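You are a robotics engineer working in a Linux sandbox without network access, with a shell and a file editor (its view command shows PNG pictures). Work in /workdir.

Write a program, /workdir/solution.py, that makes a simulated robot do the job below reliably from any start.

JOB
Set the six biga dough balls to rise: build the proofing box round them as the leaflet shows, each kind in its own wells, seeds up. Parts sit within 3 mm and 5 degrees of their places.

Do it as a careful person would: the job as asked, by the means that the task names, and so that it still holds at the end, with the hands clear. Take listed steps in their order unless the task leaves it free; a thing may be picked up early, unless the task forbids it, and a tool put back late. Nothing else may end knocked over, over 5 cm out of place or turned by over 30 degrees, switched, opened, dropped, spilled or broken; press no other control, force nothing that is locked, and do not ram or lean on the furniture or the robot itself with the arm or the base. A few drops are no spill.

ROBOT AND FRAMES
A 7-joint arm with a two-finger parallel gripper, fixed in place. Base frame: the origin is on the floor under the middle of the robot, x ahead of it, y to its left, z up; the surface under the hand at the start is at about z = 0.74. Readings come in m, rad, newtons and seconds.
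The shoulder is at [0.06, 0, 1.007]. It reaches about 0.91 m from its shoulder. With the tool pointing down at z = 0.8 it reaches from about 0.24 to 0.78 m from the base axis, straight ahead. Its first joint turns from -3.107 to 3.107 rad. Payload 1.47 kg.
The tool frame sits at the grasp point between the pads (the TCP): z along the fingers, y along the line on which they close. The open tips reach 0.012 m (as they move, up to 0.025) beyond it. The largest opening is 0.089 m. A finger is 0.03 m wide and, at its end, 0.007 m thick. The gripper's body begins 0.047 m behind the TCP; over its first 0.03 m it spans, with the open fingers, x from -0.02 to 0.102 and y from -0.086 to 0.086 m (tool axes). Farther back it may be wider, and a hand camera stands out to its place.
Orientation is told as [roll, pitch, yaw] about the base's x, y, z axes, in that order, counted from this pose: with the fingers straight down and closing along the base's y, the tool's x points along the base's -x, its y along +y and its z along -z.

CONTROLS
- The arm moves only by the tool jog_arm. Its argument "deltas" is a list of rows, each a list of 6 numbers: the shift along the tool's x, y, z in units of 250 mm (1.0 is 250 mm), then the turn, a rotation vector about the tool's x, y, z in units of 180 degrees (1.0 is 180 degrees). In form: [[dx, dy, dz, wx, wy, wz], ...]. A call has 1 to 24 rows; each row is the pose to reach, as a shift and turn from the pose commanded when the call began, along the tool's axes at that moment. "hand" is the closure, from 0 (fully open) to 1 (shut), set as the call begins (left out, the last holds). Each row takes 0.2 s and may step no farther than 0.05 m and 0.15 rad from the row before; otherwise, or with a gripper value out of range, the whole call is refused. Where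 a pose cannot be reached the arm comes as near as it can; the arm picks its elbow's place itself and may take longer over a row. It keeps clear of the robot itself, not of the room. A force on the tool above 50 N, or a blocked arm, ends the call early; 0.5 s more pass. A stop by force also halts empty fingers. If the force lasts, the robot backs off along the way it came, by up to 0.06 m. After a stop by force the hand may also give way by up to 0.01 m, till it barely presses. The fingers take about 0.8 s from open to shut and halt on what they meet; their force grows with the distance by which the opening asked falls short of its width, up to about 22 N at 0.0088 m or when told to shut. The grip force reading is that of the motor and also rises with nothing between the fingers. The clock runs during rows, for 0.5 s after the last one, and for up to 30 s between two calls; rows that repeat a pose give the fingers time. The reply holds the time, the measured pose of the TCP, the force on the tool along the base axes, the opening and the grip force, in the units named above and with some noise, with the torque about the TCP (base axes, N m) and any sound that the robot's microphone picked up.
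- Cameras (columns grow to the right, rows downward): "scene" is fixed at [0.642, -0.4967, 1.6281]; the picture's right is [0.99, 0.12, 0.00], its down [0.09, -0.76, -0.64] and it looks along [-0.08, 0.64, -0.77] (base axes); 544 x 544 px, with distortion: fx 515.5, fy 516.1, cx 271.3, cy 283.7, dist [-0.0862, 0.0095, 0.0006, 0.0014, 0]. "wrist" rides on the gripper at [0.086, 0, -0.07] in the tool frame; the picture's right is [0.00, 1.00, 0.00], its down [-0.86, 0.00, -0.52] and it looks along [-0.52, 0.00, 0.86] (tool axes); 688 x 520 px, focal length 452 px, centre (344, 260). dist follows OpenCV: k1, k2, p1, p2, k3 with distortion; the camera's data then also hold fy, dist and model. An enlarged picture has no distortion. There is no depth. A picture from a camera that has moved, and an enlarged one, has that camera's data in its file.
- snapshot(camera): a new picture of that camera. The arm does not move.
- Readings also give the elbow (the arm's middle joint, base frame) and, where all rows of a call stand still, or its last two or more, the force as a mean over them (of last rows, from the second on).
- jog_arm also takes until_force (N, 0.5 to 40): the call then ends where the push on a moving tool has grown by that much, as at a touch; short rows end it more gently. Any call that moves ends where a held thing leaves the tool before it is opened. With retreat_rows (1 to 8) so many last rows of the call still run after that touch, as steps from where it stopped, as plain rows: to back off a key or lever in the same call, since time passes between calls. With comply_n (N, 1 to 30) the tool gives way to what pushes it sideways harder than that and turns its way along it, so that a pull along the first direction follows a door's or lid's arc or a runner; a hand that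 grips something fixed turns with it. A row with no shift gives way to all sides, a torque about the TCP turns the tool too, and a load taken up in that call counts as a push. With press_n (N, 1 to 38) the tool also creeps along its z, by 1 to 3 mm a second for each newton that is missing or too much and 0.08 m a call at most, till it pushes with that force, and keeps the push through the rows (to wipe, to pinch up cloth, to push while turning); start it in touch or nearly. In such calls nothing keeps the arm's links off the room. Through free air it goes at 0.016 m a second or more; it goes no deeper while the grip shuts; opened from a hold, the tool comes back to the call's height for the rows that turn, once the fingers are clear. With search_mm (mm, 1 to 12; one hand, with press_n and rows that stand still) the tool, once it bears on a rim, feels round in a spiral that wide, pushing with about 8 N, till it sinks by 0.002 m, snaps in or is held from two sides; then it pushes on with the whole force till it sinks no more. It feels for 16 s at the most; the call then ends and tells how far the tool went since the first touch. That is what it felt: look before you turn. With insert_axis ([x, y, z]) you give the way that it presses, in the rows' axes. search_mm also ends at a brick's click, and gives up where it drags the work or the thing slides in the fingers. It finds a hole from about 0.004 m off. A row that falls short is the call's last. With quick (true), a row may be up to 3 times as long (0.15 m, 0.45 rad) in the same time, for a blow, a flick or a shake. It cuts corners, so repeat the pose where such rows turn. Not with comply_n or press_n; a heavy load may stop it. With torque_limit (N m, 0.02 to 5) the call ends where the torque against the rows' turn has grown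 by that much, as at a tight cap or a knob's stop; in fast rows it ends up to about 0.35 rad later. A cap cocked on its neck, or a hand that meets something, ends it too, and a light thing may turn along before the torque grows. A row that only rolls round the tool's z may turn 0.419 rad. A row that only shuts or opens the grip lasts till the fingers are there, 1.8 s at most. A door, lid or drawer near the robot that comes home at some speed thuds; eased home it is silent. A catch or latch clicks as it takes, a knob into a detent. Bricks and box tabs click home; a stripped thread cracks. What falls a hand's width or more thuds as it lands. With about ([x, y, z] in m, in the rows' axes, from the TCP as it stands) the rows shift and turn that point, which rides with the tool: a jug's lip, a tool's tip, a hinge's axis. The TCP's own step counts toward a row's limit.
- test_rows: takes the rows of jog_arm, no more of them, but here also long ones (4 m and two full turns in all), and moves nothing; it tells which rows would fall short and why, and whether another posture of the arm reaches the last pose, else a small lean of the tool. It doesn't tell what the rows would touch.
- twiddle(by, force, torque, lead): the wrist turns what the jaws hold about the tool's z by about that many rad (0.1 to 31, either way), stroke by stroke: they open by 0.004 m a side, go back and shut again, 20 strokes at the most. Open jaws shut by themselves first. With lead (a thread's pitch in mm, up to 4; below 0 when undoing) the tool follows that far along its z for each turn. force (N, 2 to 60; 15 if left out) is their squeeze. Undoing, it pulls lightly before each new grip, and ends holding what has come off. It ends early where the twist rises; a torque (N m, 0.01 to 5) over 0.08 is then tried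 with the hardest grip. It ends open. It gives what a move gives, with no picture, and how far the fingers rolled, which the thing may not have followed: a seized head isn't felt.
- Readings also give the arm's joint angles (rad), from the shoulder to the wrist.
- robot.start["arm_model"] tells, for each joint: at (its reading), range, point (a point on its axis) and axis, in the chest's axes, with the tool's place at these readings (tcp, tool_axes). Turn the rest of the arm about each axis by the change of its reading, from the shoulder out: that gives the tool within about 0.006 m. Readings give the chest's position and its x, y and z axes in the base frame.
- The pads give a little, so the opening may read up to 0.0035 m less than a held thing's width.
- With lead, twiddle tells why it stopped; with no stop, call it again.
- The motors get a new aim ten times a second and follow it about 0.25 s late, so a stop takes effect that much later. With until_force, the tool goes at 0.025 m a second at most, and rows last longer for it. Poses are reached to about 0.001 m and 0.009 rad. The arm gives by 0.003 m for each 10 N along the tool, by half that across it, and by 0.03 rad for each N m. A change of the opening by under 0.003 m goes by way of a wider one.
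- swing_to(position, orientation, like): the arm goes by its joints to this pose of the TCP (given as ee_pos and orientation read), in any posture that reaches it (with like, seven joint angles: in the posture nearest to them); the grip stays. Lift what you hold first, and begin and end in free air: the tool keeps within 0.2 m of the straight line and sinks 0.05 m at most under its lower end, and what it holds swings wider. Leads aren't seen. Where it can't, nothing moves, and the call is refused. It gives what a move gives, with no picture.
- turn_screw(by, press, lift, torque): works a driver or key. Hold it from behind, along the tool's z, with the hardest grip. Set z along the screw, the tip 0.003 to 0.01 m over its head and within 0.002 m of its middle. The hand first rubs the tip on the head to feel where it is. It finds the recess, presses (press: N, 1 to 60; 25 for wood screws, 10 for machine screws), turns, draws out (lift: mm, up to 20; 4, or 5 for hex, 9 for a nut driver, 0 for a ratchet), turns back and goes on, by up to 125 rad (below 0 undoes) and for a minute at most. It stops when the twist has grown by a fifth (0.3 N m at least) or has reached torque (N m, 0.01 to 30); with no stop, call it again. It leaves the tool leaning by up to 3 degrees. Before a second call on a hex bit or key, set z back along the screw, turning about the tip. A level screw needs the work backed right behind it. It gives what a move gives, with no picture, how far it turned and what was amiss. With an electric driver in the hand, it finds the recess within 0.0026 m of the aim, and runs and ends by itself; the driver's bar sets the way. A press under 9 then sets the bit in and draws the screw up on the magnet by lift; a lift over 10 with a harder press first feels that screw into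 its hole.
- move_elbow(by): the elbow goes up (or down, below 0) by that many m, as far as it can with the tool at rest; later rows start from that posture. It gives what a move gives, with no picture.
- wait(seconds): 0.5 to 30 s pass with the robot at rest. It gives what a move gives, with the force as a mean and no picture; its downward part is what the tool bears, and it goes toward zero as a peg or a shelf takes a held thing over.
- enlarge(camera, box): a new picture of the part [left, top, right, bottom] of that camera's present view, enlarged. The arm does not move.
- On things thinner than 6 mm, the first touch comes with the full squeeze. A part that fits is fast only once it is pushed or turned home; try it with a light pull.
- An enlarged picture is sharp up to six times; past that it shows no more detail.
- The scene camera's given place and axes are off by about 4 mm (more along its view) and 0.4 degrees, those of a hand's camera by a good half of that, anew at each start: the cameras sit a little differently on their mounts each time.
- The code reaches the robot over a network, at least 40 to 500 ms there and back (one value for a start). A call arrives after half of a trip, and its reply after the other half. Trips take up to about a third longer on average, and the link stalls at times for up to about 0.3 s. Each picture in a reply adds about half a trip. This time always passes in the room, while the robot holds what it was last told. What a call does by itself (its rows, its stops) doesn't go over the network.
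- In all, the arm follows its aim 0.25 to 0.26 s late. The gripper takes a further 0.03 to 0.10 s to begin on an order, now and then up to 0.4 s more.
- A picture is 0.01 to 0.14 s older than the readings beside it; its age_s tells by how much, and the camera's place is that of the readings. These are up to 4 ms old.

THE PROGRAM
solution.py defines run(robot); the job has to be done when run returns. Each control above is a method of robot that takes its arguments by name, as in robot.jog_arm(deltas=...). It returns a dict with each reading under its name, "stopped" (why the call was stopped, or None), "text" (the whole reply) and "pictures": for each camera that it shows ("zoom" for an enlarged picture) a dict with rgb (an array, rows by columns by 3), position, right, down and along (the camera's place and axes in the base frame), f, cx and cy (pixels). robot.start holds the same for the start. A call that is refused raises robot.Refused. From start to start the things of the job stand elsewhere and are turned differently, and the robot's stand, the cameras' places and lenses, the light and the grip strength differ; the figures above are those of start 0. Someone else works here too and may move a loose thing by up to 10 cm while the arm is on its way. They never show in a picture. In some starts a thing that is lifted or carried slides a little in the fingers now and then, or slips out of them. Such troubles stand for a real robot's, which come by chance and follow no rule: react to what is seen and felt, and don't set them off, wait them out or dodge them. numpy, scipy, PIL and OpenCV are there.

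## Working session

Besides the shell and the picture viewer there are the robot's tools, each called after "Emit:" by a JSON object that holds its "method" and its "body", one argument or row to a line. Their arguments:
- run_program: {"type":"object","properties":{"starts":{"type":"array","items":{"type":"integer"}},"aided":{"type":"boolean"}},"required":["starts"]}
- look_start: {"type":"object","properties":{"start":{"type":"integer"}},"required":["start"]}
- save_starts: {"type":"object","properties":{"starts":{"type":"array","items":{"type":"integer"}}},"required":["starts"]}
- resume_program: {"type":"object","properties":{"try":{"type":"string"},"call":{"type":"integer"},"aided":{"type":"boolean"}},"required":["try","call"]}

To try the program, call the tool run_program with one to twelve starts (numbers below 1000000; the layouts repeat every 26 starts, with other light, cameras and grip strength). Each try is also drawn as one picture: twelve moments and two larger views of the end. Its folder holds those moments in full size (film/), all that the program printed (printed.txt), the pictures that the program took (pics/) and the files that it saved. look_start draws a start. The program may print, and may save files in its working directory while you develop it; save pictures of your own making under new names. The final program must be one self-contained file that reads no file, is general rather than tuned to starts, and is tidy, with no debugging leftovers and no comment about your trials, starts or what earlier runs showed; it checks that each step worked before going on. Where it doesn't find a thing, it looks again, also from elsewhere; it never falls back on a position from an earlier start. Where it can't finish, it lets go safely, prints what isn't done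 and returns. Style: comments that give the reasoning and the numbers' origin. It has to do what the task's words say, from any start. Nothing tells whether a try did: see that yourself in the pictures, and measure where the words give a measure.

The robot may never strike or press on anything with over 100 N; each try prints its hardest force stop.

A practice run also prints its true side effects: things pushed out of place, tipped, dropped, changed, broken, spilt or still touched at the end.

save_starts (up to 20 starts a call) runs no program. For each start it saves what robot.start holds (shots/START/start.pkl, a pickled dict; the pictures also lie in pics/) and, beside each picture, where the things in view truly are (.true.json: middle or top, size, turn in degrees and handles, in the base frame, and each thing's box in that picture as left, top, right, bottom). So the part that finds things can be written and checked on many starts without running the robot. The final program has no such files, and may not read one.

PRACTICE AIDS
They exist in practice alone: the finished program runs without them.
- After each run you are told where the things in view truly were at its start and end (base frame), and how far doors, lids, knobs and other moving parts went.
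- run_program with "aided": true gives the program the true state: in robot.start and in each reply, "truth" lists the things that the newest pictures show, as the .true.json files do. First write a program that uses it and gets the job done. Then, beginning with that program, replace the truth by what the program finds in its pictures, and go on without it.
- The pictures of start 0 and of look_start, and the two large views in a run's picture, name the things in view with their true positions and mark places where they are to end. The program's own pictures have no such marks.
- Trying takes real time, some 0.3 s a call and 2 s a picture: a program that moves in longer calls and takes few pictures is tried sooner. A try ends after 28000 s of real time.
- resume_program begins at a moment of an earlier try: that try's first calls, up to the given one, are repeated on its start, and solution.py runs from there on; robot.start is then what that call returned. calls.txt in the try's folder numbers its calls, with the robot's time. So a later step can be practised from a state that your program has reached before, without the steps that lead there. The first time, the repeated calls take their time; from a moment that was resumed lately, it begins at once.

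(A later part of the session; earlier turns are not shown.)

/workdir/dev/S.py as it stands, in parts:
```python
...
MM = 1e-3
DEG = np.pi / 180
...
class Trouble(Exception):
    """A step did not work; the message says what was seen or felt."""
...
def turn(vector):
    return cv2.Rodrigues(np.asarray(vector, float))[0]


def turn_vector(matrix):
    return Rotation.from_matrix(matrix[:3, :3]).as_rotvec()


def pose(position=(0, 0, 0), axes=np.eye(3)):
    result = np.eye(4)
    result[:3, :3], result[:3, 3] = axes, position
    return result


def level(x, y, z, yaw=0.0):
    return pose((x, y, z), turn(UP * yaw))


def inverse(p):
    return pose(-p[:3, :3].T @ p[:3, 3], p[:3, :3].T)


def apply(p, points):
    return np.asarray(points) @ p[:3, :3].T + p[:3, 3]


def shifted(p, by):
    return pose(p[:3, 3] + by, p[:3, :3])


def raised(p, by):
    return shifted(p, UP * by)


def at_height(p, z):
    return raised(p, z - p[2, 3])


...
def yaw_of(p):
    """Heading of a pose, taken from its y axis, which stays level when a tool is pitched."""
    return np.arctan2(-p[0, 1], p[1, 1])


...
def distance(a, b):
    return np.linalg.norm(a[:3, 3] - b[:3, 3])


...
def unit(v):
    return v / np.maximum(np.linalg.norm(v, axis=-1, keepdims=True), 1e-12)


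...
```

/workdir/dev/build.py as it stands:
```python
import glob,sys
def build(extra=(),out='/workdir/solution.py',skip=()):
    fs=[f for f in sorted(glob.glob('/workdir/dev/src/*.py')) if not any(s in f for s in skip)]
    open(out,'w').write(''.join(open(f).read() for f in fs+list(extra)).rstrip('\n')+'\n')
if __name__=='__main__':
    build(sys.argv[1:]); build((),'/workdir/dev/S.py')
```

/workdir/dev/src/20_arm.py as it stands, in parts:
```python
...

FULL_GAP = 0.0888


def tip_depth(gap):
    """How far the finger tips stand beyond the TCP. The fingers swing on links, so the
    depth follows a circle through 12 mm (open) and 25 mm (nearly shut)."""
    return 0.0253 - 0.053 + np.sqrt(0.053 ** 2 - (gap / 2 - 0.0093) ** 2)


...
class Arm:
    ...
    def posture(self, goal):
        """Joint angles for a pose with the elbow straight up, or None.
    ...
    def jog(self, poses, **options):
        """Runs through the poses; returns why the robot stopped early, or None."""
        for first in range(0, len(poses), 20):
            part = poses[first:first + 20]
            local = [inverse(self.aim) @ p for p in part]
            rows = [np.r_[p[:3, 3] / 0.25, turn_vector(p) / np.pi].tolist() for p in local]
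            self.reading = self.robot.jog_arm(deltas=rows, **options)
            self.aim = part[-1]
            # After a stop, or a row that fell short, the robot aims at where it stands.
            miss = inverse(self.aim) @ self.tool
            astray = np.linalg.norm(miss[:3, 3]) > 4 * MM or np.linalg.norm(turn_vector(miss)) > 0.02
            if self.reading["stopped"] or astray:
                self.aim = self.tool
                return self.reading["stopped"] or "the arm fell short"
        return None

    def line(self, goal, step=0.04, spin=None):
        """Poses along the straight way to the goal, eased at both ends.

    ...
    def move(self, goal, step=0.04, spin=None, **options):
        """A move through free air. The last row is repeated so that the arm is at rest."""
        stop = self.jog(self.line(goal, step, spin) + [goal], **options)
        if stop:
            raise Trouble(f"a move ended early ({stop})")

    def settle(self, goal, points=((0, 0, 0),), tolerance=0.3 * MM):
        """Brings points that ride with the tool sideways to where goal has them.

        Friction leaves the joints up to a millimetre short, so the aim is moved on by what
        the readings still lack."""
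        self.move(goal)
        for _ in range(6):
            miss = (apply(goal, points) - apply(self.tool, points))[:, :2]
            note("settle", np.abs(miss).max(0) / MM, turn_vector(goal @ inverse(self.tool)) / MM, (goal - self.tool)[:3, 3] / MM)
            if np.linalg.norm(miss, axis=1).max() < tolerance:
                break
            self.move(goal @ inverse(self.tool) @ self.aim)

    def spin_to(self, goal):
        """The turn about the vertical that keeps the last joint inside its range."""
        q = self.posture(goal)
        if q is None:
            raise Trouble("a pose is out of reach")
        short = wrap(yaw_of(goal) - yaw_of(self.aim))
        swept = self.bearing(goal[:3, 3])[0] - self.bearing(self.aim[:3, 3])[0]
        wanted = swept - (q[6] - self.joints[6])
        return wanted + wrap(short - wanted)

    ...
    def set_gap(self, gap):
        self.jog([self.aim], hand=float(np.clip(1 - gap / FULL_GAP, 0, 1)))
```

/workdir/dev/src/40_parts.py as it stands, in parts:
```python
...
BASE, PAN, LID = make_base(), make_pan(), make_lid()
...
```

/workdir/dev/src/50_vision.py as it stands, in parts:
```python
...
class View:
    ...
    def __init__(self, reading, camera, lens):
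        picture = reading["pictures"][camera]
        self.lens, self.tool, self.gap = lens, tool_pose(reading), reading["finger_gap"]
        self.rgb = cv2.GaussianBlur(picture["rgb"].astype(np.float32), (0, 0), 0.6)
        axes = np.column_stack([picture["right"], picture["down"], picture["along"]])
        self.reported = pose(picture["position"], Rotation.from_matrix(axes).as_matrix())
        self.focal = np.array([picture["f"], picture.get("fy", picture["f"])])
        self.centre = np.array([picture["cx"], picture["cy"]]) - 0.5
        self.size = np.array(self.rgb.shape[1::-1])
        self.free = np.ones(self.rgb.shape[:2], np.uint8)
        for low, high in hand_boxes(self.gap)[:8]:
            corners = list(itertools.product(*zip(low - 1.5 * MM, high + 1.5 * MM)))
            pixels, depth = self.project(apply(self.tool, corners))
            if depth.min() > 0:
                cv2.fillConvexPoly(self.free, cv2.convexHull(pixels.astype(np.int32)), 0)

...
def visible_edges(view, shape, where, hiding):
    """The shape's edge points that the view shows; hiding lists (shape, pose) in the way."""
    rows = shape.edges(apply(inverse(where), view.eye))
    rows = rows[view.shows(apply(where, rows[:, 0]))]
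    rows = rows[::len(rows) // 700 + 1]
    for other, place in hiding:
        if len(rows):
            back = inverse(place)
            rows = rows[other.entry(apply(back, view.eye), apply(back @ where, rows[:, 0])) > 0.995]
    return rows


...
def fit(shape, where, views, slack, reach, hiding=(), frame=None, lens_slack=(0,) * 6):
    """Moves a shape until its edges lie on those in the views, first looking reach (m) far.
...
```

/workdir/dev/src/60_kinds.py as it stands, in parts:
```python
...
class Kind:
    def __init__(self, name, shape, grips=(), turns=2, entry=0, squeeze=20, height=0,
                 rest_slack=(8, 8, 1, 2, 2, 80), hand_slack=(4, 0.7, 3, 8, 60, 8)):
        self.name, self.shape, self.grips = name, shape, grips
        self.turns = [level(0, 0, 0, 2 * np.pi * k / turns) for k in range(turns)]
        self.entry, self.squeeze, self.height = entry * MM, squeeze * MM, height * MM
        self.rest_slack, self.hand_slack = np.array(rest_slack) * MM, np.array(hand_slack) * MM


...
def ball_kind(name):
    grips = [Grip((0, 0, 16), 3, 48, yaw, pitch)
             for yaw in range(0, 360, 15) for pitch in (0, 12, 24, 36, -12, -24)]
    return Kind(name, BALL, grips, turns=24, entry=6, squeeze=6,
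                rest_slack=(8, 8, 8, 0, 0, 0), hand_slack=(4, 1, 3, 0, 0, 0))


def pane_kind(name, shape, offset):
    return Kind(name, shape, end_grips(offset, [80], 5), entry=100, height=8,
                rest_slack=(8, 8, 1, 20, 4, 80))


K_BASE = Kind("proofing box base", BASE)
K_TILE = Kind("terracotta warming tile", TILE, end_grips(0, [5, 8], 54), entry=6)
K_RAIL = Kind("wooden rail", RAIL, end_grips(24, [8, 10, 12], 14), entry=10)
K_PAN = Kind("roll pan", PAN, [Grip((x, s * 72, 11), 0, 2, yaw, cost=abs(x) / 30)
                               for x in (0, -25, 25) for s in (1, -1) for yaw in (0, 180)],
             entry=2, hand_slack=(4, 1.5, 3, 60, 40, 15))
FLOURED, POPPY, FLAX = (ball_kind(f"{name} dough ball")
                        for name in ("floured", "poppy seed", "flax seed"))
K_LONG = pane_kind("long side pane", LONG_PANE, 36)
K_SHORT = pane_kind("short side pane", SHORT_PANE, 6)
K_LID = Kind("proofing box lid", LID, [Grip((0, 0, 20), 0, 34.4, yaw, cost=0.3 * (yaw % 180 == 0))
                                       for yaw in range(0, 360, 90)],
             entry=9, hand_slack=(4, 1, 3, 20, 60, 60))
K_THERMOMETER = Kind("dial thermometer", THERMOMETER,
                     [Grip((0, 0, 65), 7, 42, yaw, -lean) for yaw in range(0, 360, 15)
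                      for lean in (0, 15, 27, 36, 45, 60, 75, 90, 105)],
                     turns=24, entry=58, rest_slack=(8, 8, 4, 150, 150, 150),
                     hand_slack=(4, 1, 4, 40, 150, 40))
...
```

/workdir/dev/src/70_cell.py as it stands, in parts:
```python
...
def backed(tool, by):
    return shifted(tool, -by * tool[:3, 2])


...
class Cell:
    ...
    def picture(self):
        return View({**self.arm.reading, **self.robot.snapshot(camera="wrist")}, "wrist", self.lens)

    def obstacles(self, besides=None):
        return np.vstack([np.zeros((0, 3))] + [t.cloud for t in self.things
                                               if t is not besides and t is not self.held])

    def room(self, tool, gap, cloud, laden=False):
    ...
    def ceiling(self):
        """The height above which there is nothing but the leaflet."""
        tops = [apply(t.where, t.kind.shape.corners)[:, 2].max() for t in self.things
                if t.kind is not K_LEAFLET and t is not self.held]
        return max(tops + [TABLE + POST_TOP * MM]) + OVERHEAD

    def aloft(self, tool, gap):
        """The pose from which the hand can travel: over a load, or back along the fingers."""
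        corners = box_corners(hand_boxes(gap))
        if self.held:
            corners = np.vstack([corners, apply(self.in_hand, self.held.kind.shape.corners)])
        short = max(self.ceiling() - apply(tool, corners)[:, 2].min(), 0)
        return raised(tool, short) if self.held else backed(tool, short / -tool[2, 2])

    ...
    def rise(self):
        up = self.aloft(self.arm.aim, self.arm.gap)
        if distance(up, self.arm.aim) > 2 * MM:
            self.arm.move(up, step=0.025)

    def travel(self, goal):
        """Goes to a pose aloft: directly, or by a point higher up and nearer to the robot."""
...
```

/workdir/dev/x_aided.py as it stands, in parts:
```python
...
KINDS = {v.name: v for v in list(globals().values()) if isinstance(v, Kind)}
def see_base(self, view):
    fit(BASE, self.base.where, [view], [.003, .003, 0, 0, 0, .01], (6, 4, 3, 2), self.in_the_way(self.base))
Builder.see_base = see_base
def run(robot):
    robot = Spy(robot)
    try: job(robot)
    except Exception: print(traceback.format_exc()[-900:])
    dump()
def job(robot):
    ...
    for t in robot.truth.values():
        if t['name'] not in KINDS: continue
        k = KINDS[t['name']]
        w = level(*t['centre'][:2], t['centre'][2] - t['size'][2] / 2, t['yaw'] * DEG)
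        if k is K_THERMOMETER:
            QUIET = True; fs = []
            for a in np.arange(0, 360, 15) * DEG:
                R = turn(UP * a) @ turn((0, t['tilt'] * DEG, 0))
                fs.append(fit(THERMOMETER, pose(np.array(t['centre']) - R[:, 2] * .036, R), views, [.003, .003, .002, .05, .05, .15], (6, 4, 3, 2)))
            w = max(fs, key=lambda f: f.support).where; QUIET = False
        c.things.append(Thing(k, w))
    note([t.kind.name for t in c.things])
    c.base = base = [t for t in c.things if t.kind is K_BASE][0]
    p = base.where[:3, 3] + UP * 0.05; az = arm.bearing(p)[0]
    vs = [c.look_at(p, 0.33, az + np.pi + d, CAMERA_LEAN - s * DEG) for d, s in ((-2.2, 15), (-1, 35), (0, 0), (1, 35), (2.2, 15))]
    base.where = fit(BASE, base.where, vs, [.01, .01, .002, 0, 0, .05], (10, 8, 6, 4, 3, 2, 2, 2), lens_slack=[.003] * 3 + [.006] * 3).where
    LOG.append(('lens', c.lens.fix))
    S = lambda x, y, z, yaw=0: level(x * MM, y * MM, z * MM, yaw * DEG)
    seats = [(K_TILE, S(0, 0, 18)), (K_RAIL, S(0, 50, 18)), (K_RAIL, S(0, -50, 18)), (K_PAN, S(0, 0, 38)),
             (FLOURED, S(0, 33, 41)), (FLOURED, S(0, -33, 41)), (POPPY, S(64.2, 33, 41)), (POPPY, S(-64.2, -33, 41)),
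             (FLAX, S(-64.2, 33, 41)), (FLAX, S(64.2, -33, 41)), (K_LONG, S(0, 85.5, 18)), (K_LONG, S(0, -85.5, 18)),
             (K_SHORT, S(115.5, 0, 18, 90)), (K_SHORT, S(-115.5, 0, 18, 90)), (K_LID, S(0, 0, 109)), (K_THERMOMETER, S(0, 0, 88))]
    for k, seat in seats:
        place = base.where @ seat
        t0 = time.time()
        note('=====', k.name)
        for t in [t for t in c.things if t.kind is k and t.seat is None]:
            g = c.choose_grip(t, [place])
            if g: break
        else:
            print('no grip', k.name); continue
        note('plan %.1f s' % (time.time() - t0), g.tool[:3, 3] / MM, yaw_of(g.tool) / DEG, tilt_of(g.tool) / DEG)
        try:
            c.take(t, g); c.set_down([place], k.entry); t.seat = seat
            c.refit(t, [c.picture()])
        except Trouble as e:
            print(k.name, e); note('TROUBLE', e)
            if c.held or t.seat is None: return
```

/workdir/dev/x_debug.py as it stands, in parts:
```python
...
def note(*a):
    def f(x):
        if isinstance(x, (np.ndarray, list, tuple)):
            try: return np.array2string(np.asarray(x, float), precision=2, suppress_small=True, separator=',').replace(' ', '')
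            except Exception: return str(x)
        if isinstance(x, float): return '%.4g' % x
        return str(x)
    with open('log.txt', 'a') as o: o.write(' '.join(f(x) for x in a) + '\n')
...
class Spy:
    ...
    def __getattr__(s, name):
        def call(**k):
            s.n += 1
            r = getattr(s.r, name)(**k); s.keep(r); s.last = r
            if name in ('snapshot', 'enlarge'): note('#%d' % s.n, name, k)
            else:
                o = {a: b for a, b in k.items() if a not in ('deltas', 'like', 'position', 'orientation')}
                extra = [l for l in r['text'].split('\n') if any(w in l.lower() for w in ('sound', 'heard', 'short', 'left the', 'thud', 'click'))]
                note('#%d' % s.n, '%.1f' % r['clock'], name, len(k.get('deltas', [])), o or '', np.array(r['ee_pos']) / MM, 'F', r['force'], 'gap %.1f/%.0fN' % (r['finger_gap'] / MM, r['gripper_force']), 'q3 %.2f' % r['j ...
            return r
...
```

```bash
cd /workdir && python3 - <<'E'
s=open('dev/src/20_arm.py').read()
i=s.index('    def settle('); j=s.index('    def spin_to(')
s=s[:i]+'''    def settle(self, goal, point=(0, 0, 0)):
        """Brings a point that rides with the tool, and the tool's axes, as near to goal as the
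        drives allow. They move in whole steps, so the aim is changed by whole steps too."""
        for _ in range(3):
            spin = whole_steps(turn_vector(goal @ inverse(self.tool)), TURN_STEP)
            turned = pose(self.tool[:3, 3], turn(spin) @ self.tool[:3, :3])
            shift = whole_steps(apply(goal, point) - apply(turned, point), SHIFT_STEP)
            note("settle", (apply(goal, point) - apply(self.tool, point)) / MM, turn_vector(goal @ inverse(self.tool)) / MM)
            if not (spin.any() or shift[:2].any() or abs(shift[2]) > SHIFT_STEP):
                break
            self.move(pose(self.aim[:3, 3] + shift, turn(spin) @ self.aim[:3, :3]))

    def feel(self):
        """The mean force and torque on the tool at rest."""
        self.jog([self.aim] * 3)
        return np.r_[self.reading["force"], self.reading["moment"]]

'''+s[j:]
s=s.replace('''FULL_GAP = 0.0888
''','''FULL_GAP = 0.0888
SHIFT_STEP, TURN_STEP = 1 * MM, 0.009     # how finely the arm can be moved (data sheet)


def whole_steps(values, step):
    """Rounds to whole steps, a little towards zero so that noise causes no hunting."""
    return np.sign(values) * np.floor(np.abs(values) / step + 0.42) * step
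''')
s=s.replace('''            self.reading = self.robot.jog_arm(deltas=rows, **options)
            self.aim = part[-1]
            # After a stop, or a row that fell short, the robot aims at where it stands.
            miss = inverse(self.aim) @ self.tool
            astray = np.linalg.norm(miss[:3, 3]) > 4 * MM or np.linalg.norm(turn_vector(miss)) > 0.02
            if self.reading["stopped"] or astray:
                self.aim = self.tool
                return self.reading["stopped"] or "the arm fell short"
''','''            self.reading = self.robot.jog_arm(deltas=rows, **options)
            start, self.aim = self.aim, part[-1]
            miss = inverse(self.aim) @ self.tool
            astray = np.linalg.norm(miss[:3, 3]) > 6 * MM or np.linalg.norm(turn_vector(miss)) > 0.05
            if self.reading["stopped"] or astray:
                # After a touch the robot aims at how far it got along its way; after any
                # other stop, at where it stands.
                way = unit(self.aim[:3, 3] - start[:3, 3])
                got = shifted(start, way * (way @ (self.tool - start)[:3, 3]))
                self.aim = got if "row's line" in self.reading["text"] else self.tool
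                return self.reading["stopped"] or "the arm fell short"
''')
open('dev/src/20_arm.py','w').write(s)

s=open('dev/src/50_vision.py').read()
s=s.replace("    for other, place in hiding:\n","    for other, place in [*hiding, *view.load]:\n")
s=s.replace("        self.free = np.ones(self.rgb.shape[:2], np.uint8)\n","        self.load = []                      # (shape, pose) of what the hand holds\n        self.free = np.ones(self.rgb.shape[:2], np.uint8)\n")
open('dev/src/50_vision.py','w').write(s)

s=open('dev/src/70_cell.py').read()
s=s.replace('''    def obstacles(self, besides=None):
        return np.vstack([np.zeros((0, 3))] + [t.cloud for t in self.things
                                               if t is not besides and t is not self.held])
''','''    def others(self, thing):
        return [t for t in self.things if t is not thing and t is not self.held]

    def obstacles(self, besides=None, near=None):
        cloud = np.vstack([np.zeros((0, 3))] + [t.cloud for t in self.others(besides)])
        return cloud if near is None else cloud[np.hypot(*(cloud - near[:3, 3]).T[:2]) < 0.35]
''')
open('dev/src/70_cell.py','w').write(s)
E
cat > dev/src/80_skills.py <<'E'
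# --------------------------------------------------------------------------------------
# Taking and setting down
# --------------------------------------------------------------------------------------

APPROACH_PLAY = 10 * MM     # the fingers come down this much wider than the part
RELEASE_PLAY = 4 * MM       # and leave this much wider, as there is little room in the box


def lean_of(tool):
    return np.arccos(np.clip(-tool[2, 2], -1, 1))


class Builder(Cell):
    def effort(self, tool, gap, cloud, limit):
        """How awkward it is to bring the hand to this pose; inf where it is over limit."""
        lean = lean_of(tool)
        least = 4 * MM / max(limit - 3 * lean ** 2, 1e-6)       # the room that limit asks for
        least = max(least, 1.0 * MM)
        if lean > 52 * DEG or least > 12 * MM:
            return np.inf
        top = backed(tool, max(self.ceiling() + 0.03 - tool[2, 3], 0) / np.cos(lean))
        room = 12 * MM
        for share in (0, 0.15, 0.4, 0.7, 1):
            room = min(room, self.room(backed(tool, share * distance(tool, top)), gap, cloud))
            if room < least:
                return np.inf
        if any(self.arm.posture(p) is None for p in (tool, top, at_height(tool, top[2, 3]))):
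            return np.inf
        return 4 * MM / room + 3 * lean ** 2

    def best_place(self, thing, in_hand, width, places, limit=99):
        """Of the places, with all the turns that leave the part the same, the easiest."""
        best, chosen = limit, None
        for place in places:
            cloud = self.obstacles(thing, place)
            for turned in thing.kind.turns:
                tool = place @ turned @ inverse(in_hand)
                cost = self.effort(tool, width + RELEASE_PLAY, cloud, best - 0.01)
                if cost < best:
                    best, chosen = cost, place @ turned
        return best, chosen

    def choose_grip(self, thing, places):
        """The grip that is easiest for both taking and setting down, or None."""
        cloud, placing, best, chosen = self.obstacles(thing, thing.where), {}, 99, None
        for grip in sorted(thing.kind.grips, key=lambda g: lean_of(thing.where @ g.tool)):
            # Grips that differ only by a turn that leaves the part the same set it down alike.
            alike = min(tuple((t @ grip.tool).round(4).flat) for t in thing.kind.turns)
            limit = best - grip.cost - placing.get(alike, 0.33) - 0.01
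            cost = self.effort(thing.where @ grip.tool, grip.width + APPROACH_PLAY, cloud, limit)
            if cost < limit:
                if alike not in placing:
                    placing[alike] = self.best_place(thing, inverse(grip.tool), grip.width,
                                                     places, best)[0]
                if grip.cost + cost + placing[alike] < best:
                    best, chosen = grip.cost + cost + placing[alike], grip
        return chosen

    def in_the_way(self, thing):
        return [(t.kind.shape, t.where) for t in self.others(thing)]

    def refit(self, thing, views, reach=6 * MM):
        kind = thing.kind
        frame = level(*thing.where[:3, 3], yaw_of(thing.where))
        found = fit(kind.shape, thing.where, views, kind.rest_slack, reach,
                    self.in_the_way(thing), frame)
        if found.support < 0.4:
            raise Trouble(f"the {kind.name} is not where it was")
        thing.where = found.where

    def take(self, thing, grip):
        arm, gap = self.arm, grip.width + APPROACH_PLAY
        self.rise()
        arm.set_gap(gap)
        self.travel(self.aloft(backed(thing.where @ grip.tool, 0.06), gap))
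        arm.move(arm.aim)
        views = [self.picture()]
        self.refit(thing, views)
        arm.move(backed(thing.where @ grip.tool, 0.04), step=0.025)
        views.append(self.picture())
        self.refit(thing, views, 3 * MM)
        arm.settle(backed(thing.where @ grip.tool, 0.04), (0, 0, 0.05))
        if arm.jog(arm.line(backed(arm.aim, -0.04), step=4 * MM), until_force=4):
            raise Trouble(f"the fingers met something beside the {thing.kind.name}")
        arm.set_gap(grip.width - thing.kind.squeeze)
        if not grip.width - 4.5 * MM < arm.gap < grip.width + 3 * MM:
            raise Trouble(f"the fingers shut to {arm.gap / MM:.1f} mm on the {thing.kind.name}")
        self.held, self.grip = thing, grip
        self.in_hand = inverse(arm.tool) @ thing.where
        arm.move(raised(arm.aim, 0.03), step=0.01)

    def see_load(self):
        """Takes a picture and measures in it how the part sits in the fingers."""
        view, kind = self.picture(), self.held.kind
        found = fit(kind.shape, view.tool @ self.in_hand, [view], kind.hand_slack, 3 * MM,
                    frame=view.tool)
        if found.support < 0.3:
            raise Trouble(f"the {kind.name} is not seen in the hand")
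        self.in_hand, view.load = inverse(view.tool) @ found.where, [(kind.shape, found.where)]
        return view

    def see_host(self, host, views):
        """Where the thing that takes the load lies in these pictures. The arm's own errors,
        a millimetre or so, then drop out of the load's place relative to it."""
        found = fit(host.kind.shape, host.where, views, (1 * MM, 1 * MM, 0, 0, 0, 0.003), 3 * MM,
                    self.in_the_way(host))
        return found.where

    def height_over(self, place):
        return (self.arm.tool @ self.in_hand)[2, 3] - place[2, 3]

    def sink(self, depth, step):
        """Goes straight down until the load touches; returns whether it did."""
        count = max(int(np.ceil(depth / step)), 1)
        return bool(self.arm.jog([raised(self.arm.aim, -depth * (k + 1) / count)
                                  for k in range(count)], until_force=3))

    def lower_in(self, place, entry):
        """Lowers the load from just over the seat's rim; returns whether it got home."""
        arm, free = self.arm, self.arm.feel()
        if entry > 0:
            rim = raised(arm.aim, entry - self.height_over(place))
            for sweep in range(3):
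                touched = self.sink(arm.aim[2, 3] - rim[2, 3] + 3 * MM, 1 * MM)
                push = arm.feel() - free
                note("entry", touched, push, push[3:] @ place[:3, 1], (self.height_over(place) - entry) / MM)
                if not touched and push[2] < 1.5 and abs(push[3:] @ place[:3, 1]) < 0.1:
                    break
                if sweep == 2:
                    return False
                # Caught on the rim: lean on it lightly and sweep across the slot.
                size = (1 + 0.5 * sweep) * MM
                arm.jog([shifted(rim, place[:3, :3] @ (x * size, y * size, -1.5 * MM))
                         for x in (0, 1, -1) for y in (0, 1, 2, 1, 0, -1, -2, -1)]
                        + [raised(rim, -1.5 * MM)])
        fast = self.height_over(place) - 6 * MM
        if not (fast > 0 and self.sink(fast, 5 * MM)):
            self.sink(self.height_over(place) + 3 * MM, 1 * MM)
        note("left", self.height_over(place) / MM)
        return self.height_over(place) < 3 * MM

    def set_down(self, host, seat, entry):
        arm, thing = self.arm, self.held
        place = self.best_place(thing, self.in_hand, self.grip.width, [host.where @ seat])[1]
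        if place is None:
            raise Trouble(f"the {thing.kind.name} cannot be set down as it is held")
        seat = inverse(host.where) @ place
        self.travel(self.aloft(place @ inverse(self.in_hand), arm.gap))
        from_above = self.see_load()
        place = self.see_host(host, [from_above]) @ seat
        for attempt in range(4):
            arm.move(raised(place, entry + 5 * MM) @ inverse(self.in_hand), step=0.02)
            place = self.see_host(host, [from_above, self.see_load()]) @ seat
            arm.settle(raised(place, entry + 5 * MM) @ inverse(self.in_hand), self.in_hand[:3, 3])
            start = arm.aim
            if self.lower_in(place, entry):
                break
            arm.move(start, step=0.02)
        else:
            raise Trouble(f"the {thing.kind.name} does not go in")
        arm.set_gap(self.grip.width + RELEASE_PLAY)
        thing.where, self.held = place, None
        self.rise()


E
python3 - <<'E'
s=open('/workdir/dev/x_aided.py').read()
i=s.index('def see_base'); j=s.index('def run(')
s=s[:i]+s[j:]
s=s.replace("[.003, .003, .002, .05, .05, .15], (6, 4, 3, 2))","[.003, .003, .002, .05, .05, .15], .006)")
s=s.replace("base.where = fit(BASE, base.where, vs, [.01, .01, .002, 0, 0, .05], (10, 8, 6, 4, 3, 2, 2, 2), lens_slack=[.003] * 3 + [.006] * 3).where","""for reach in (.008, .003):
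        base.where = fit(BASE, base.where, vs + views, [.01, .01, .002, 0, 0, .05], reach, lens_slack=[.003] * 3 + [.006] * 3).where""")
i=s.index('    seats = ['); j=s.index('    for k, seat in seats')
s=s[:i]+'''    seats = [(K_TILE, K_BASE, S(0, 0, 20)), (K_RAIL, K_BASE, S(0, 50, 20)), (K_RAIL, K_BASE, S(0, -50, 20)), (K_PAN, K_BASE, S(0, 0, 40)),
             (FLOURED, K_PAN, S(0, 33, 3)), (FLOURED, K_PAN, S(0, -33, 3)), (POPPY, K_PAN, S(64.2, 33, 3)), (POPPY, K_PAN, S(-64.2, -33, 3)),
             (FLAX, K_PAN, S(-64.2, 33, 3)), (FLAX, K_PAN, S(64.2, -33, 3)), (K_LONG, K_BASE, S(0, 85.5, 20)), (K_LONG, K_BASE, S(0, -85.5, 20)),
             (K_SHORT, K_BASE, S(115.5, 0, 20, 90)), (K_SHORT, K_BASE, S(-115.5, 0, 20, 90)), (K_LID, K_BASE, S(0, 0, 109)), (K_THERMOMETER, K_LID, S(0, 0, -21))]
'''+s[j:]
s=s.replace("for k, seat in seats:\n        place = base.where @ seat","for k, hk, seat in seats:\n        host = [t for t in c.things if t.kind is hk][0]; place = host.where @ seat")
s=s.replace("c.set_down([place], k.entry)","c.set_down(host, seat, k.entry)")
open('/workdir/dev/x_aided.py','w').write(s)
s=open('/workdir/dev/src/60_kinds.py').read()
s=s.replace("entry=2, hand_slack","hand_slack").replace("turns=24, entry=6, squeeze=6","turns=24, squeeze=6").replace("entry=100, height=8","entry=98, height=8").replace("entry=58, rest","entry=58, rest")
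open('/workdir/dev/src/60_kinds.py','w').write(s)
s=open('/workdir/dev/x_debug.py').read()
s=s.replace("'F', r['force'],","'F', r['force'], r['moment'],").replace("r['stopped'] or ''","(r['stopped'] or '')[:70]")
open('/workdir/dev/x_debug.py','w').write(s)
E
python3 dev/build.py dev/x_debug.py dev/x_aided.py && python3 -c "import solution"
```

```text
(no output)
```

Emit:
{"method": "run_program", "body": {
  "starts": [0],
  "aided": true
}}

```text
start 0: the program ran to its end; ended at 182 s after 109 calls; force stops 0; side effects: proof stone is still touched; picture: runs/012_start0/film.png
truly, at the start (base frame, m): proofing box base middle [0.426, 0.299, 0.799], turned -45.0 degrees; terracotta warming tile middle [0.277, 0.217, 0.748], turned 157.0 degrees; roll pan middle [0.682, 0.154, 0.752], turned -42.0 degrees; wooden rail middle [0.472, 0.438, 0.75], turned 139.0 degrees; wooden rail middle [0.58, 0.394, 0.75], turned -44.0 degrees; floured dough ball middle [0.426, 0.054, 0.77], turned -169.0 degrees; floured dough ball middle [0.636, -0.137, 0.758], turned 97.0 degrees; poppy seed dough ball middle [0.824, 0.194, 0.758], turned 147.0 degrees; poppy seed dough ball middle [0.535, 0.11, 0.77], turned -45.0 degrees; flax seed dough ball middle [0.561, -0.038, 0.77], turned -15.0 degrees; flax seed dough ball middle [0.725, 0.286, 0.758], turned 23.0 degrees; short side pane middle [0.245, 0.573, 0.797], turned -50.0 degrees; short side pane middle [0.276, 0.599, 0.797], turned -50.0 degrees; long side pane middle [0.307, 0.624, 0.797], turned -50.0 degrees; long side pane middle [0.338, 0.65, 0.797], turned -50.0 degrees; proofing box lid middle [0.164, 0.449, 0.759], turned -44.0 degrees
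truly, at the end (base frame, m): proofing box base middle [0.403, 0.318, 0.799], turned -45.0 degrees; terracotta warming tile middle [0.427, 0.3, 0.779], turned -45.0 degrees; roll pan middle [0.682, 0.154, 0.752], turned -42.0 degrees; wooden rail middle [0.472, 0.438, 0.75], turned 139.0 degrees; wooden rail middle [0.58, 0.394, 0.75], turned -44.0 degrees; floured dough ball middle [0.426, 0.054, 0.77], turned -169.0 degrees; floured dough ball middle [0.636, -0.137, 0.758], turned 97.0 degrees; poppy seed dough ball middle [0.824, 0.194, 0.758], turned 147.0 degrees; poppy seed dough ball middle [0.535, 0.11, 0.77], turned -45.0 degrees; flax seed dough ball middle [0.561, -0.038, 0.77], turned -15.0 degrees; flax seed dough ball middle [0.725, 0.286, 0.758], turned 23.0 degrees; long side pane middle [0.307, 0.624, 0.797], turned -50.0 degrees; long side pane middle [0.338, 0.65, 0.797], turned -50.0 degrees; proofing box lid middle [0.164, 0.449, 0.759], turned -44.0 degrees; dial thermometer middle [0.905, 0.125, 0.753], turned -95.0 degrees; floured board middle [0.563, 0.025, 0.746], turned -45.0 degrees
terracotta warming tile the terracotta warming tile does not go in
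```

```bash
cd /workdir; sed -n '/=====/,$p' runs/012_start0/log.txt | grep -E "=====|plan|entry|left|TROUBLE|heard|click|thud" | cut -c1-150
```

```text
===== terracotta warming tile
plan 0.2 s [0.,0.,30.26] -0 180
entry True [0.2,0.4,0.4,-0.04,0.01,-0.02] -0.02128 -0.8856
entry True [-1.6,-1.3,2.4,-0.09,-0.01,-0.04] -0.07081 -1.284
entry False [1.,2.4,2.5,0.07,-0.07,0.06] 0.0001763 -1.583
entry True [0.8,0.5,0.4,0.,-0.04,0.04] -0.02827 -0.4694
entry True [0.,0.1,0.9,0.01,-0.05,0.01] -0.02826 -0.4694
entry True [-3.3,-3.5,3.2,-0.07,-0.02,-0.06] -0.06366 -0.7707
entry False [-0.5,0.8,1.4,0.01,-0.04,0.04] -0.02116 -1.285
left 4.812
entry True [-0.7,-1.5,1.1,-0.02,0.02,0.03] -1.673e-05 -1.086
entry True [0.4,-1.3,0.2,0.01,0.01,-0.01] 0.01414 -0.6858
entry True [-0.5,-0.1,2.7,-0.02,-0.05,0.05] -0.04948 -1.185
TROUBLE the terracotta warming tile does not go in
```

```bash
cd /workdir; ls; ls dev dev/src runs; wc -l dev/src/*.py dev/x_*.py; cat dev/src/10_geom.py dev/src/20_arm.py
```

```text
dev
pics
runs
shots
solution.py
start0
v
dev:
S.py
build.py
cal0.pkl
dl.py
explore_head.py
mont.py
rl.py
src
t1.py
t10.py
t11.py
t12.py
t13.py
t14.py
t15.py
t16.py
t2.py
t3.py
t4.py
t5.py
t6.py
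t7.py
t8.py
t9.py
x_aided.py
x_close.py
x_collect.py
x_debug.py
x_q.py

dev/src:
10_geom.py
20_arm.py
30_shapes.py
40_parts.py
50_vision.py
60_kinds.py
70_cell.py
80_skills.py

runs:
003_start0
004_start0
005_start0
006_start0
007_start0
007_start11
007_start14
008_start0
008_start11
008_start22
009_start11
009_start22
010_start0
011_start0
012_start0
   86 dev/src/10_geom.py
  170 dev/src/20_arm.py
  123 dev/src/30_shapes.py
   80 dev/src/40_parts.py
  182 dev/src/50_vision.py
   75 dev/src/60_kinds.py
  132 dev/src/70_cell.py
  165 dev/src/80_skills.py
   67 dev/x_aided.py
   66 dev/x_close.py
   55 dev/x_collect.py
   47 dev/x_debug.py
   24 dev/x_q.py
 1272 total
import itertools

import cv2
import numpy as np
from scipy.spatial import ConvexHull
from scipy.spatial.transform import Rotation

MM = 1e-3
DEG = np.pi / 180
UP = np.array([0.0, 0.0, 1.0])
TABLE = 0.74                              # height of the table, from the robot's data sheet
FINGERS_DOWN = np.diag([-1.0, 1.0, -1.0])  # the tool's axes at orientation [0, 0, 0]


class Trouble(Exception):
    """A step did not work; the message says what was seen or felt."""


# --------------------------------------------------------------------------------------
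# Poses are 4 x 4 matrices
# --------------------------------------------------------------------------------------

def turn(vector):
    return cv2.Rodrigues(np.asarray(vector, float))[0]


def turn_vector(matrix):
    return Rotation.from_matrix(matrix[:3, :3]).as_rotvec()


def pose(position=(0, 0, 0), axes=np.eye(3)):
    result = np.eye(4)
    result[:3, :3], result[:3, 3] = axes, position
    return result


def level(x, y, z, yaw=0.0):
    return pose((x, y, z), turn(UP * yaw))


def inverse(p):
    return pose(-p[:3, :3].T @ p[:3, 3], p[:3, :3].T)


def apply(p, points):
    return np.asarray(points) @ p[:3, :3].T + p[:3, 3]


def shifted(p, by):
    return pose(p[:3, 3] + by, p[:3, :3])


def raised(p, by):
    return shifted(p, UP * by)


def at_height(p, z):
    return raised(p, z - p[2, 3])


def wrap(angle, period=2 * np.pi):
    return (angle + period / 2) % period - period / 2


def yaw_of(p):
    """Heading of a pose, taken from its y axis, which stays level when a tool is pitched."""
    return np.arctan2(-p[0, 1], p[1, 1])


def tilt_of(p):
    return np.arccos(np.clip(p[2, 2], -1, 1))


def distance(a, b):
    return np.linalg.norm(a[:3, 3] - b[:3, 3])


def tool_axes(yaw, pitch=0.0):
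    """Fingers down, camera looking towards yaw. Pitch raises the camera over the fingers."""
    return turn(UP * yaw) @ turn((0, pitch, 0)) @ FINGERS_DOWN


def unit(v):
    return v / np.maximum(np.linalg.norm(v, axis=-1, keepdims=True), 1e-12)


# --------------------------------------------------------------------------------------
# The arm
# --------------------------------------------------------------------------------------

FULL_GAP = 0.0888
SHIFT_STEP, TURN_STEP = 1 * MM, 0.009     # how finely the arm can be moved (data sheet)


def whole_steps(values, step):
    """Rounds to whole steps, a little towards zero so that noise causes no hunting."""
    return np.sign(values) * np.floor(np.abs(values) / step + 0.42) * step


def tip_depth(gap):
    """How far the finger tips stand beyond the TCP. The fingers swing on links, so the
    depth follows a circle through 12 mm (open) and 25 mm (nearly shut)."""
    return 0.0253 - 0.053 + np.sqrt(0.053 ** 2 - (gap / 2 - 0.0093) ** 2)


def tool_pose(reading):
    angles = Rotation.from_euler("xyz", reading["orientation"])
    return pose(reading["ee_pos"], angles.as_matrix() @ FINGERS_DOWN)


class Arm:
    """Moves the tool to poses given in the base frame."""

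    def __init__(self, robot):
        self.robot = robot
        self.reading = robot.start
        self.aim = self.tool               # the pose last commanded; jog rows count from it
        model = robot.start["arm_model"]
        chest = pose(robot.start["chest position"], np.transpose(robot.start["chest axes"]))
        self.rest = np.array(model["at"])
        self.rest_tool = pose(apply(chest, model["tcp"]), self.tool[:3, :3])
        self.pivots = apply(chest, model["point"])
        self.axes = unit(np.array(model["axis"]) @ chest[:3, :3].T)
        self.limits = np.array(model["range"])

    @property
    def tool(self):
        return tool_pose(self.reading)

    @property
    def gap(self):
        return self.reading["finger_gap"]

    @property
    def joints(self):
        return np.array(self.reading["joint angles"])

    def bearing(self, point):
        """Direction and distance of a point from the shoulder, seen from above."""
        d = np.asarray(point)[:2] - self.pivots[0, :2]
        return np.arctan2(d[1], d[0]), np.hypot(*d)

    def forward(self, joints):
        """The tool's pose and the 6 x 7 Jacobian at these joint angles."""
        link, axes, pivots = np.eye(4), np.empty((7, 3)), np.empty((7, 3))
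        for k, change in enumerate(joints - self.rest):
            axes[k], pivots[k] = link[:3, :3] @ self.axes[k], apply(link, self.pivots[k])
            r = turn(self.axes[k] * change)
            link = link @ pose(self.pivots[k] - r @ self.pivots[k], r)
        tool = link @ self.rest_tool
        return tool, np.vstack([np.cross(axes, tool[:3, 3] - pivots).T, axes.T])

    def posture(self, goal):
        """Joint angles for a pose with the elbow straight up, or None.

        Poses near the stretched arm (joint 4), the straight wrist (joint 6) or a joint's
        end count as out of reach, as small corrections are not possible there."""
        heading, _ = self.bearing(goal[:3, 3] - 0.25 * goal[:3, 2])
        q = np.array([heading, 0.4, 0, 1.6, 0, 1.2, wrap(heading - yaw_of(goal) - np.pi)])
        free = [0, 1, 3, 4, 5, 6]
        for _ in range(20):
            tool, jacobian = self.forward(q)
            error = np.r_[goal[:3, 3] - tool[:3, 3], turn_vector(goal @ inverse(tool))]
            if np.abs(error).max() < 3e-4:
                q[6] = wrap(q[6])
                inside = (q > self.limits[:, 0] + 0.2) & (q < self.limits[:, 1] - 0.2)
                return q if inside.all() and q[3] > 0.6 and q[5] > 0.3 else None
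            j = jacobian[:, free]
            step = np.linalg.solve(j.T @ j + 1e-5 * np.eye(6), j.T @ error)
            q[free] += step * min(1, 0.5 / np.abs(step).max())
        return None

    def jog(self, poses, **options):
        """Runs through the poses; returns why the robot stopped early, or None."""
        for first in range(0, len(poses), 20):
            part = poses[first:first + 20]
            local = [inverse(self.aim) @ p for p in part]
            rows = [np.r_[p[:3, 3] / 0.25, turn_vector(p) / np.pi].tolist() for p in local]
            self.reading = self.robot.jog_arm(deltas=rows, **options)
            start, self.aim = self.aim, part[-1]
            miss = inverse(self.aim) @ self.tool
            astray = np.linalg.norm(miss[:3, 3]) > 6 * MM or np.linalg.norm(turn_vector(miss)) > 0.05
            if self.reading["stopped"] or astray:
                # After a touch the robot aims at how far it got along its way; after any
                # other stop, at where it stands.
                way = unit(self.aim[:3, 3] - start[:3, 3])
                got = shifted(start, way * (way @ (self.tool - start)[:3, 3]))
                self.aim = got if "row's line" in self.reading["text"] else self.tool
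                return self.reading["stopped"] or "the arm fell short"
        return None

    def line(self, goal, step=0.04, spin=None):
        """Poses along the straight way to the goal, eased at both ends.

        spin is the turn about the vertical, where the short way round is not wanted."""
        start = self.aim
        spin = wrap(yaw_of(goal) - yaw_of(start)) if spin is None else spin
        lean = turn_vector(turn(-UP * spin) @ goal[:3, :3] @ start[:3, :3].T)
        rows = max(distance(start, goal) / step, (abs(spin) + np.linalg.norm(lean)) / 0.14)
        speeds = np.ones(max(int(np.ceil(rows)), 1))
        if len(speeds) > 2:
            speeds = np.r_[0.5, speeds[1:], 0.5]
        return [pose(start[:3, 3] + s * (goal[:3, 3] - start[:3, 3]),
                     turn(UP * spin * s) @ turn(lean * s) @ start[:3, :3])
                for s in np.cumsum(speeds) / speeds.sum()]

    def move(self, goal, step=0.04, spin=None, **options):
        """A move through free air. The last row is repeated so that the arm is at rest."""
        stop = self.jog(self.line(goal, step, spin) + [goal], **options)
        if stop:
            raise Trouble(f"a move ended early ({stop})")

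    def settle(self, goal, point=(0, 0, 0)):
        """Brings a point that rides with the tool, and the tool's axes, as near to goal as the
        drives allow. They move in whole steps, so the aim is changed by whole steps too."""
        for _ in range(3):
            spin = whole_steps(turn_vector(goal @ inverse(self.tool)), TURN_STEP)
            turned = pose(self.tool[:3, 3], turn(spin) @ self.tool[:3, :3])
            shift = whole_steps(apply(goal, point) - apply(turned, point), SHIFT_STEP)
            note("settle", (apply(goal, point) - apply(self.tool, point)) / MM, turn_vector(goal @ inverse(self.tool)) / MM)
            if not (spin.any() or shift[:2].any() or abs(shift[2]) > SHIFT_STEP):
                break
            self.move(pose(self.aim[:3, 3] + shift, turn(spin) @ self.aim[:3, :3]))

    def feel(self):
        """The mean force and torque on the tool at rest."""
        self.jog([self.aim] * 3)
        return np.r_[self.reading["force"], self.reading["moment"]]

    def spin_to(self, goal):
        """The turn about the vertical that keeps the last joint inside its range."""
        q = self.posture(goal)
        if q is None:
            raise Trouble("a pose is out of reach")
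        short = wrap(yaw_of(goal) - yaw_of(self.aim))
        swept = self.bearing(goal[:3, 3])[0] - self.bearing(self.aim[:3, 3])[0]
        wanted = swept - (q[6] - self.joints[6])
        return wanted + wrap(short - wanted)

    def swing(self, goal):
        """A move by the joints, which also brings the elbow back up."""
        q = self.posture(goal)
        if q is None:
            raise Trouble("a pose is out of reach")
        angles = Rotation.from_matrix(goal[:3, :3] @ FINGERS_DOWN).as_euler("xyz")
        self.reading = self.robot.swing_to(position=goal[:3, 3].tolist(),
                                           orientation=angles.tolist(), like=q.tolist())
        self.aim = goal
        if self.reading["stopped"] or distance(self.tool, goal) > 4 * MM:
            self.aim = self.tool
            raise Trouble(f"a swing ended early ({self.reading['stopped']})")

    def set_gap(self, gap):
        self.jog([self.aim], hand=float(np.clip(1 - gap / FULL_GAP, 0, 1)))
```

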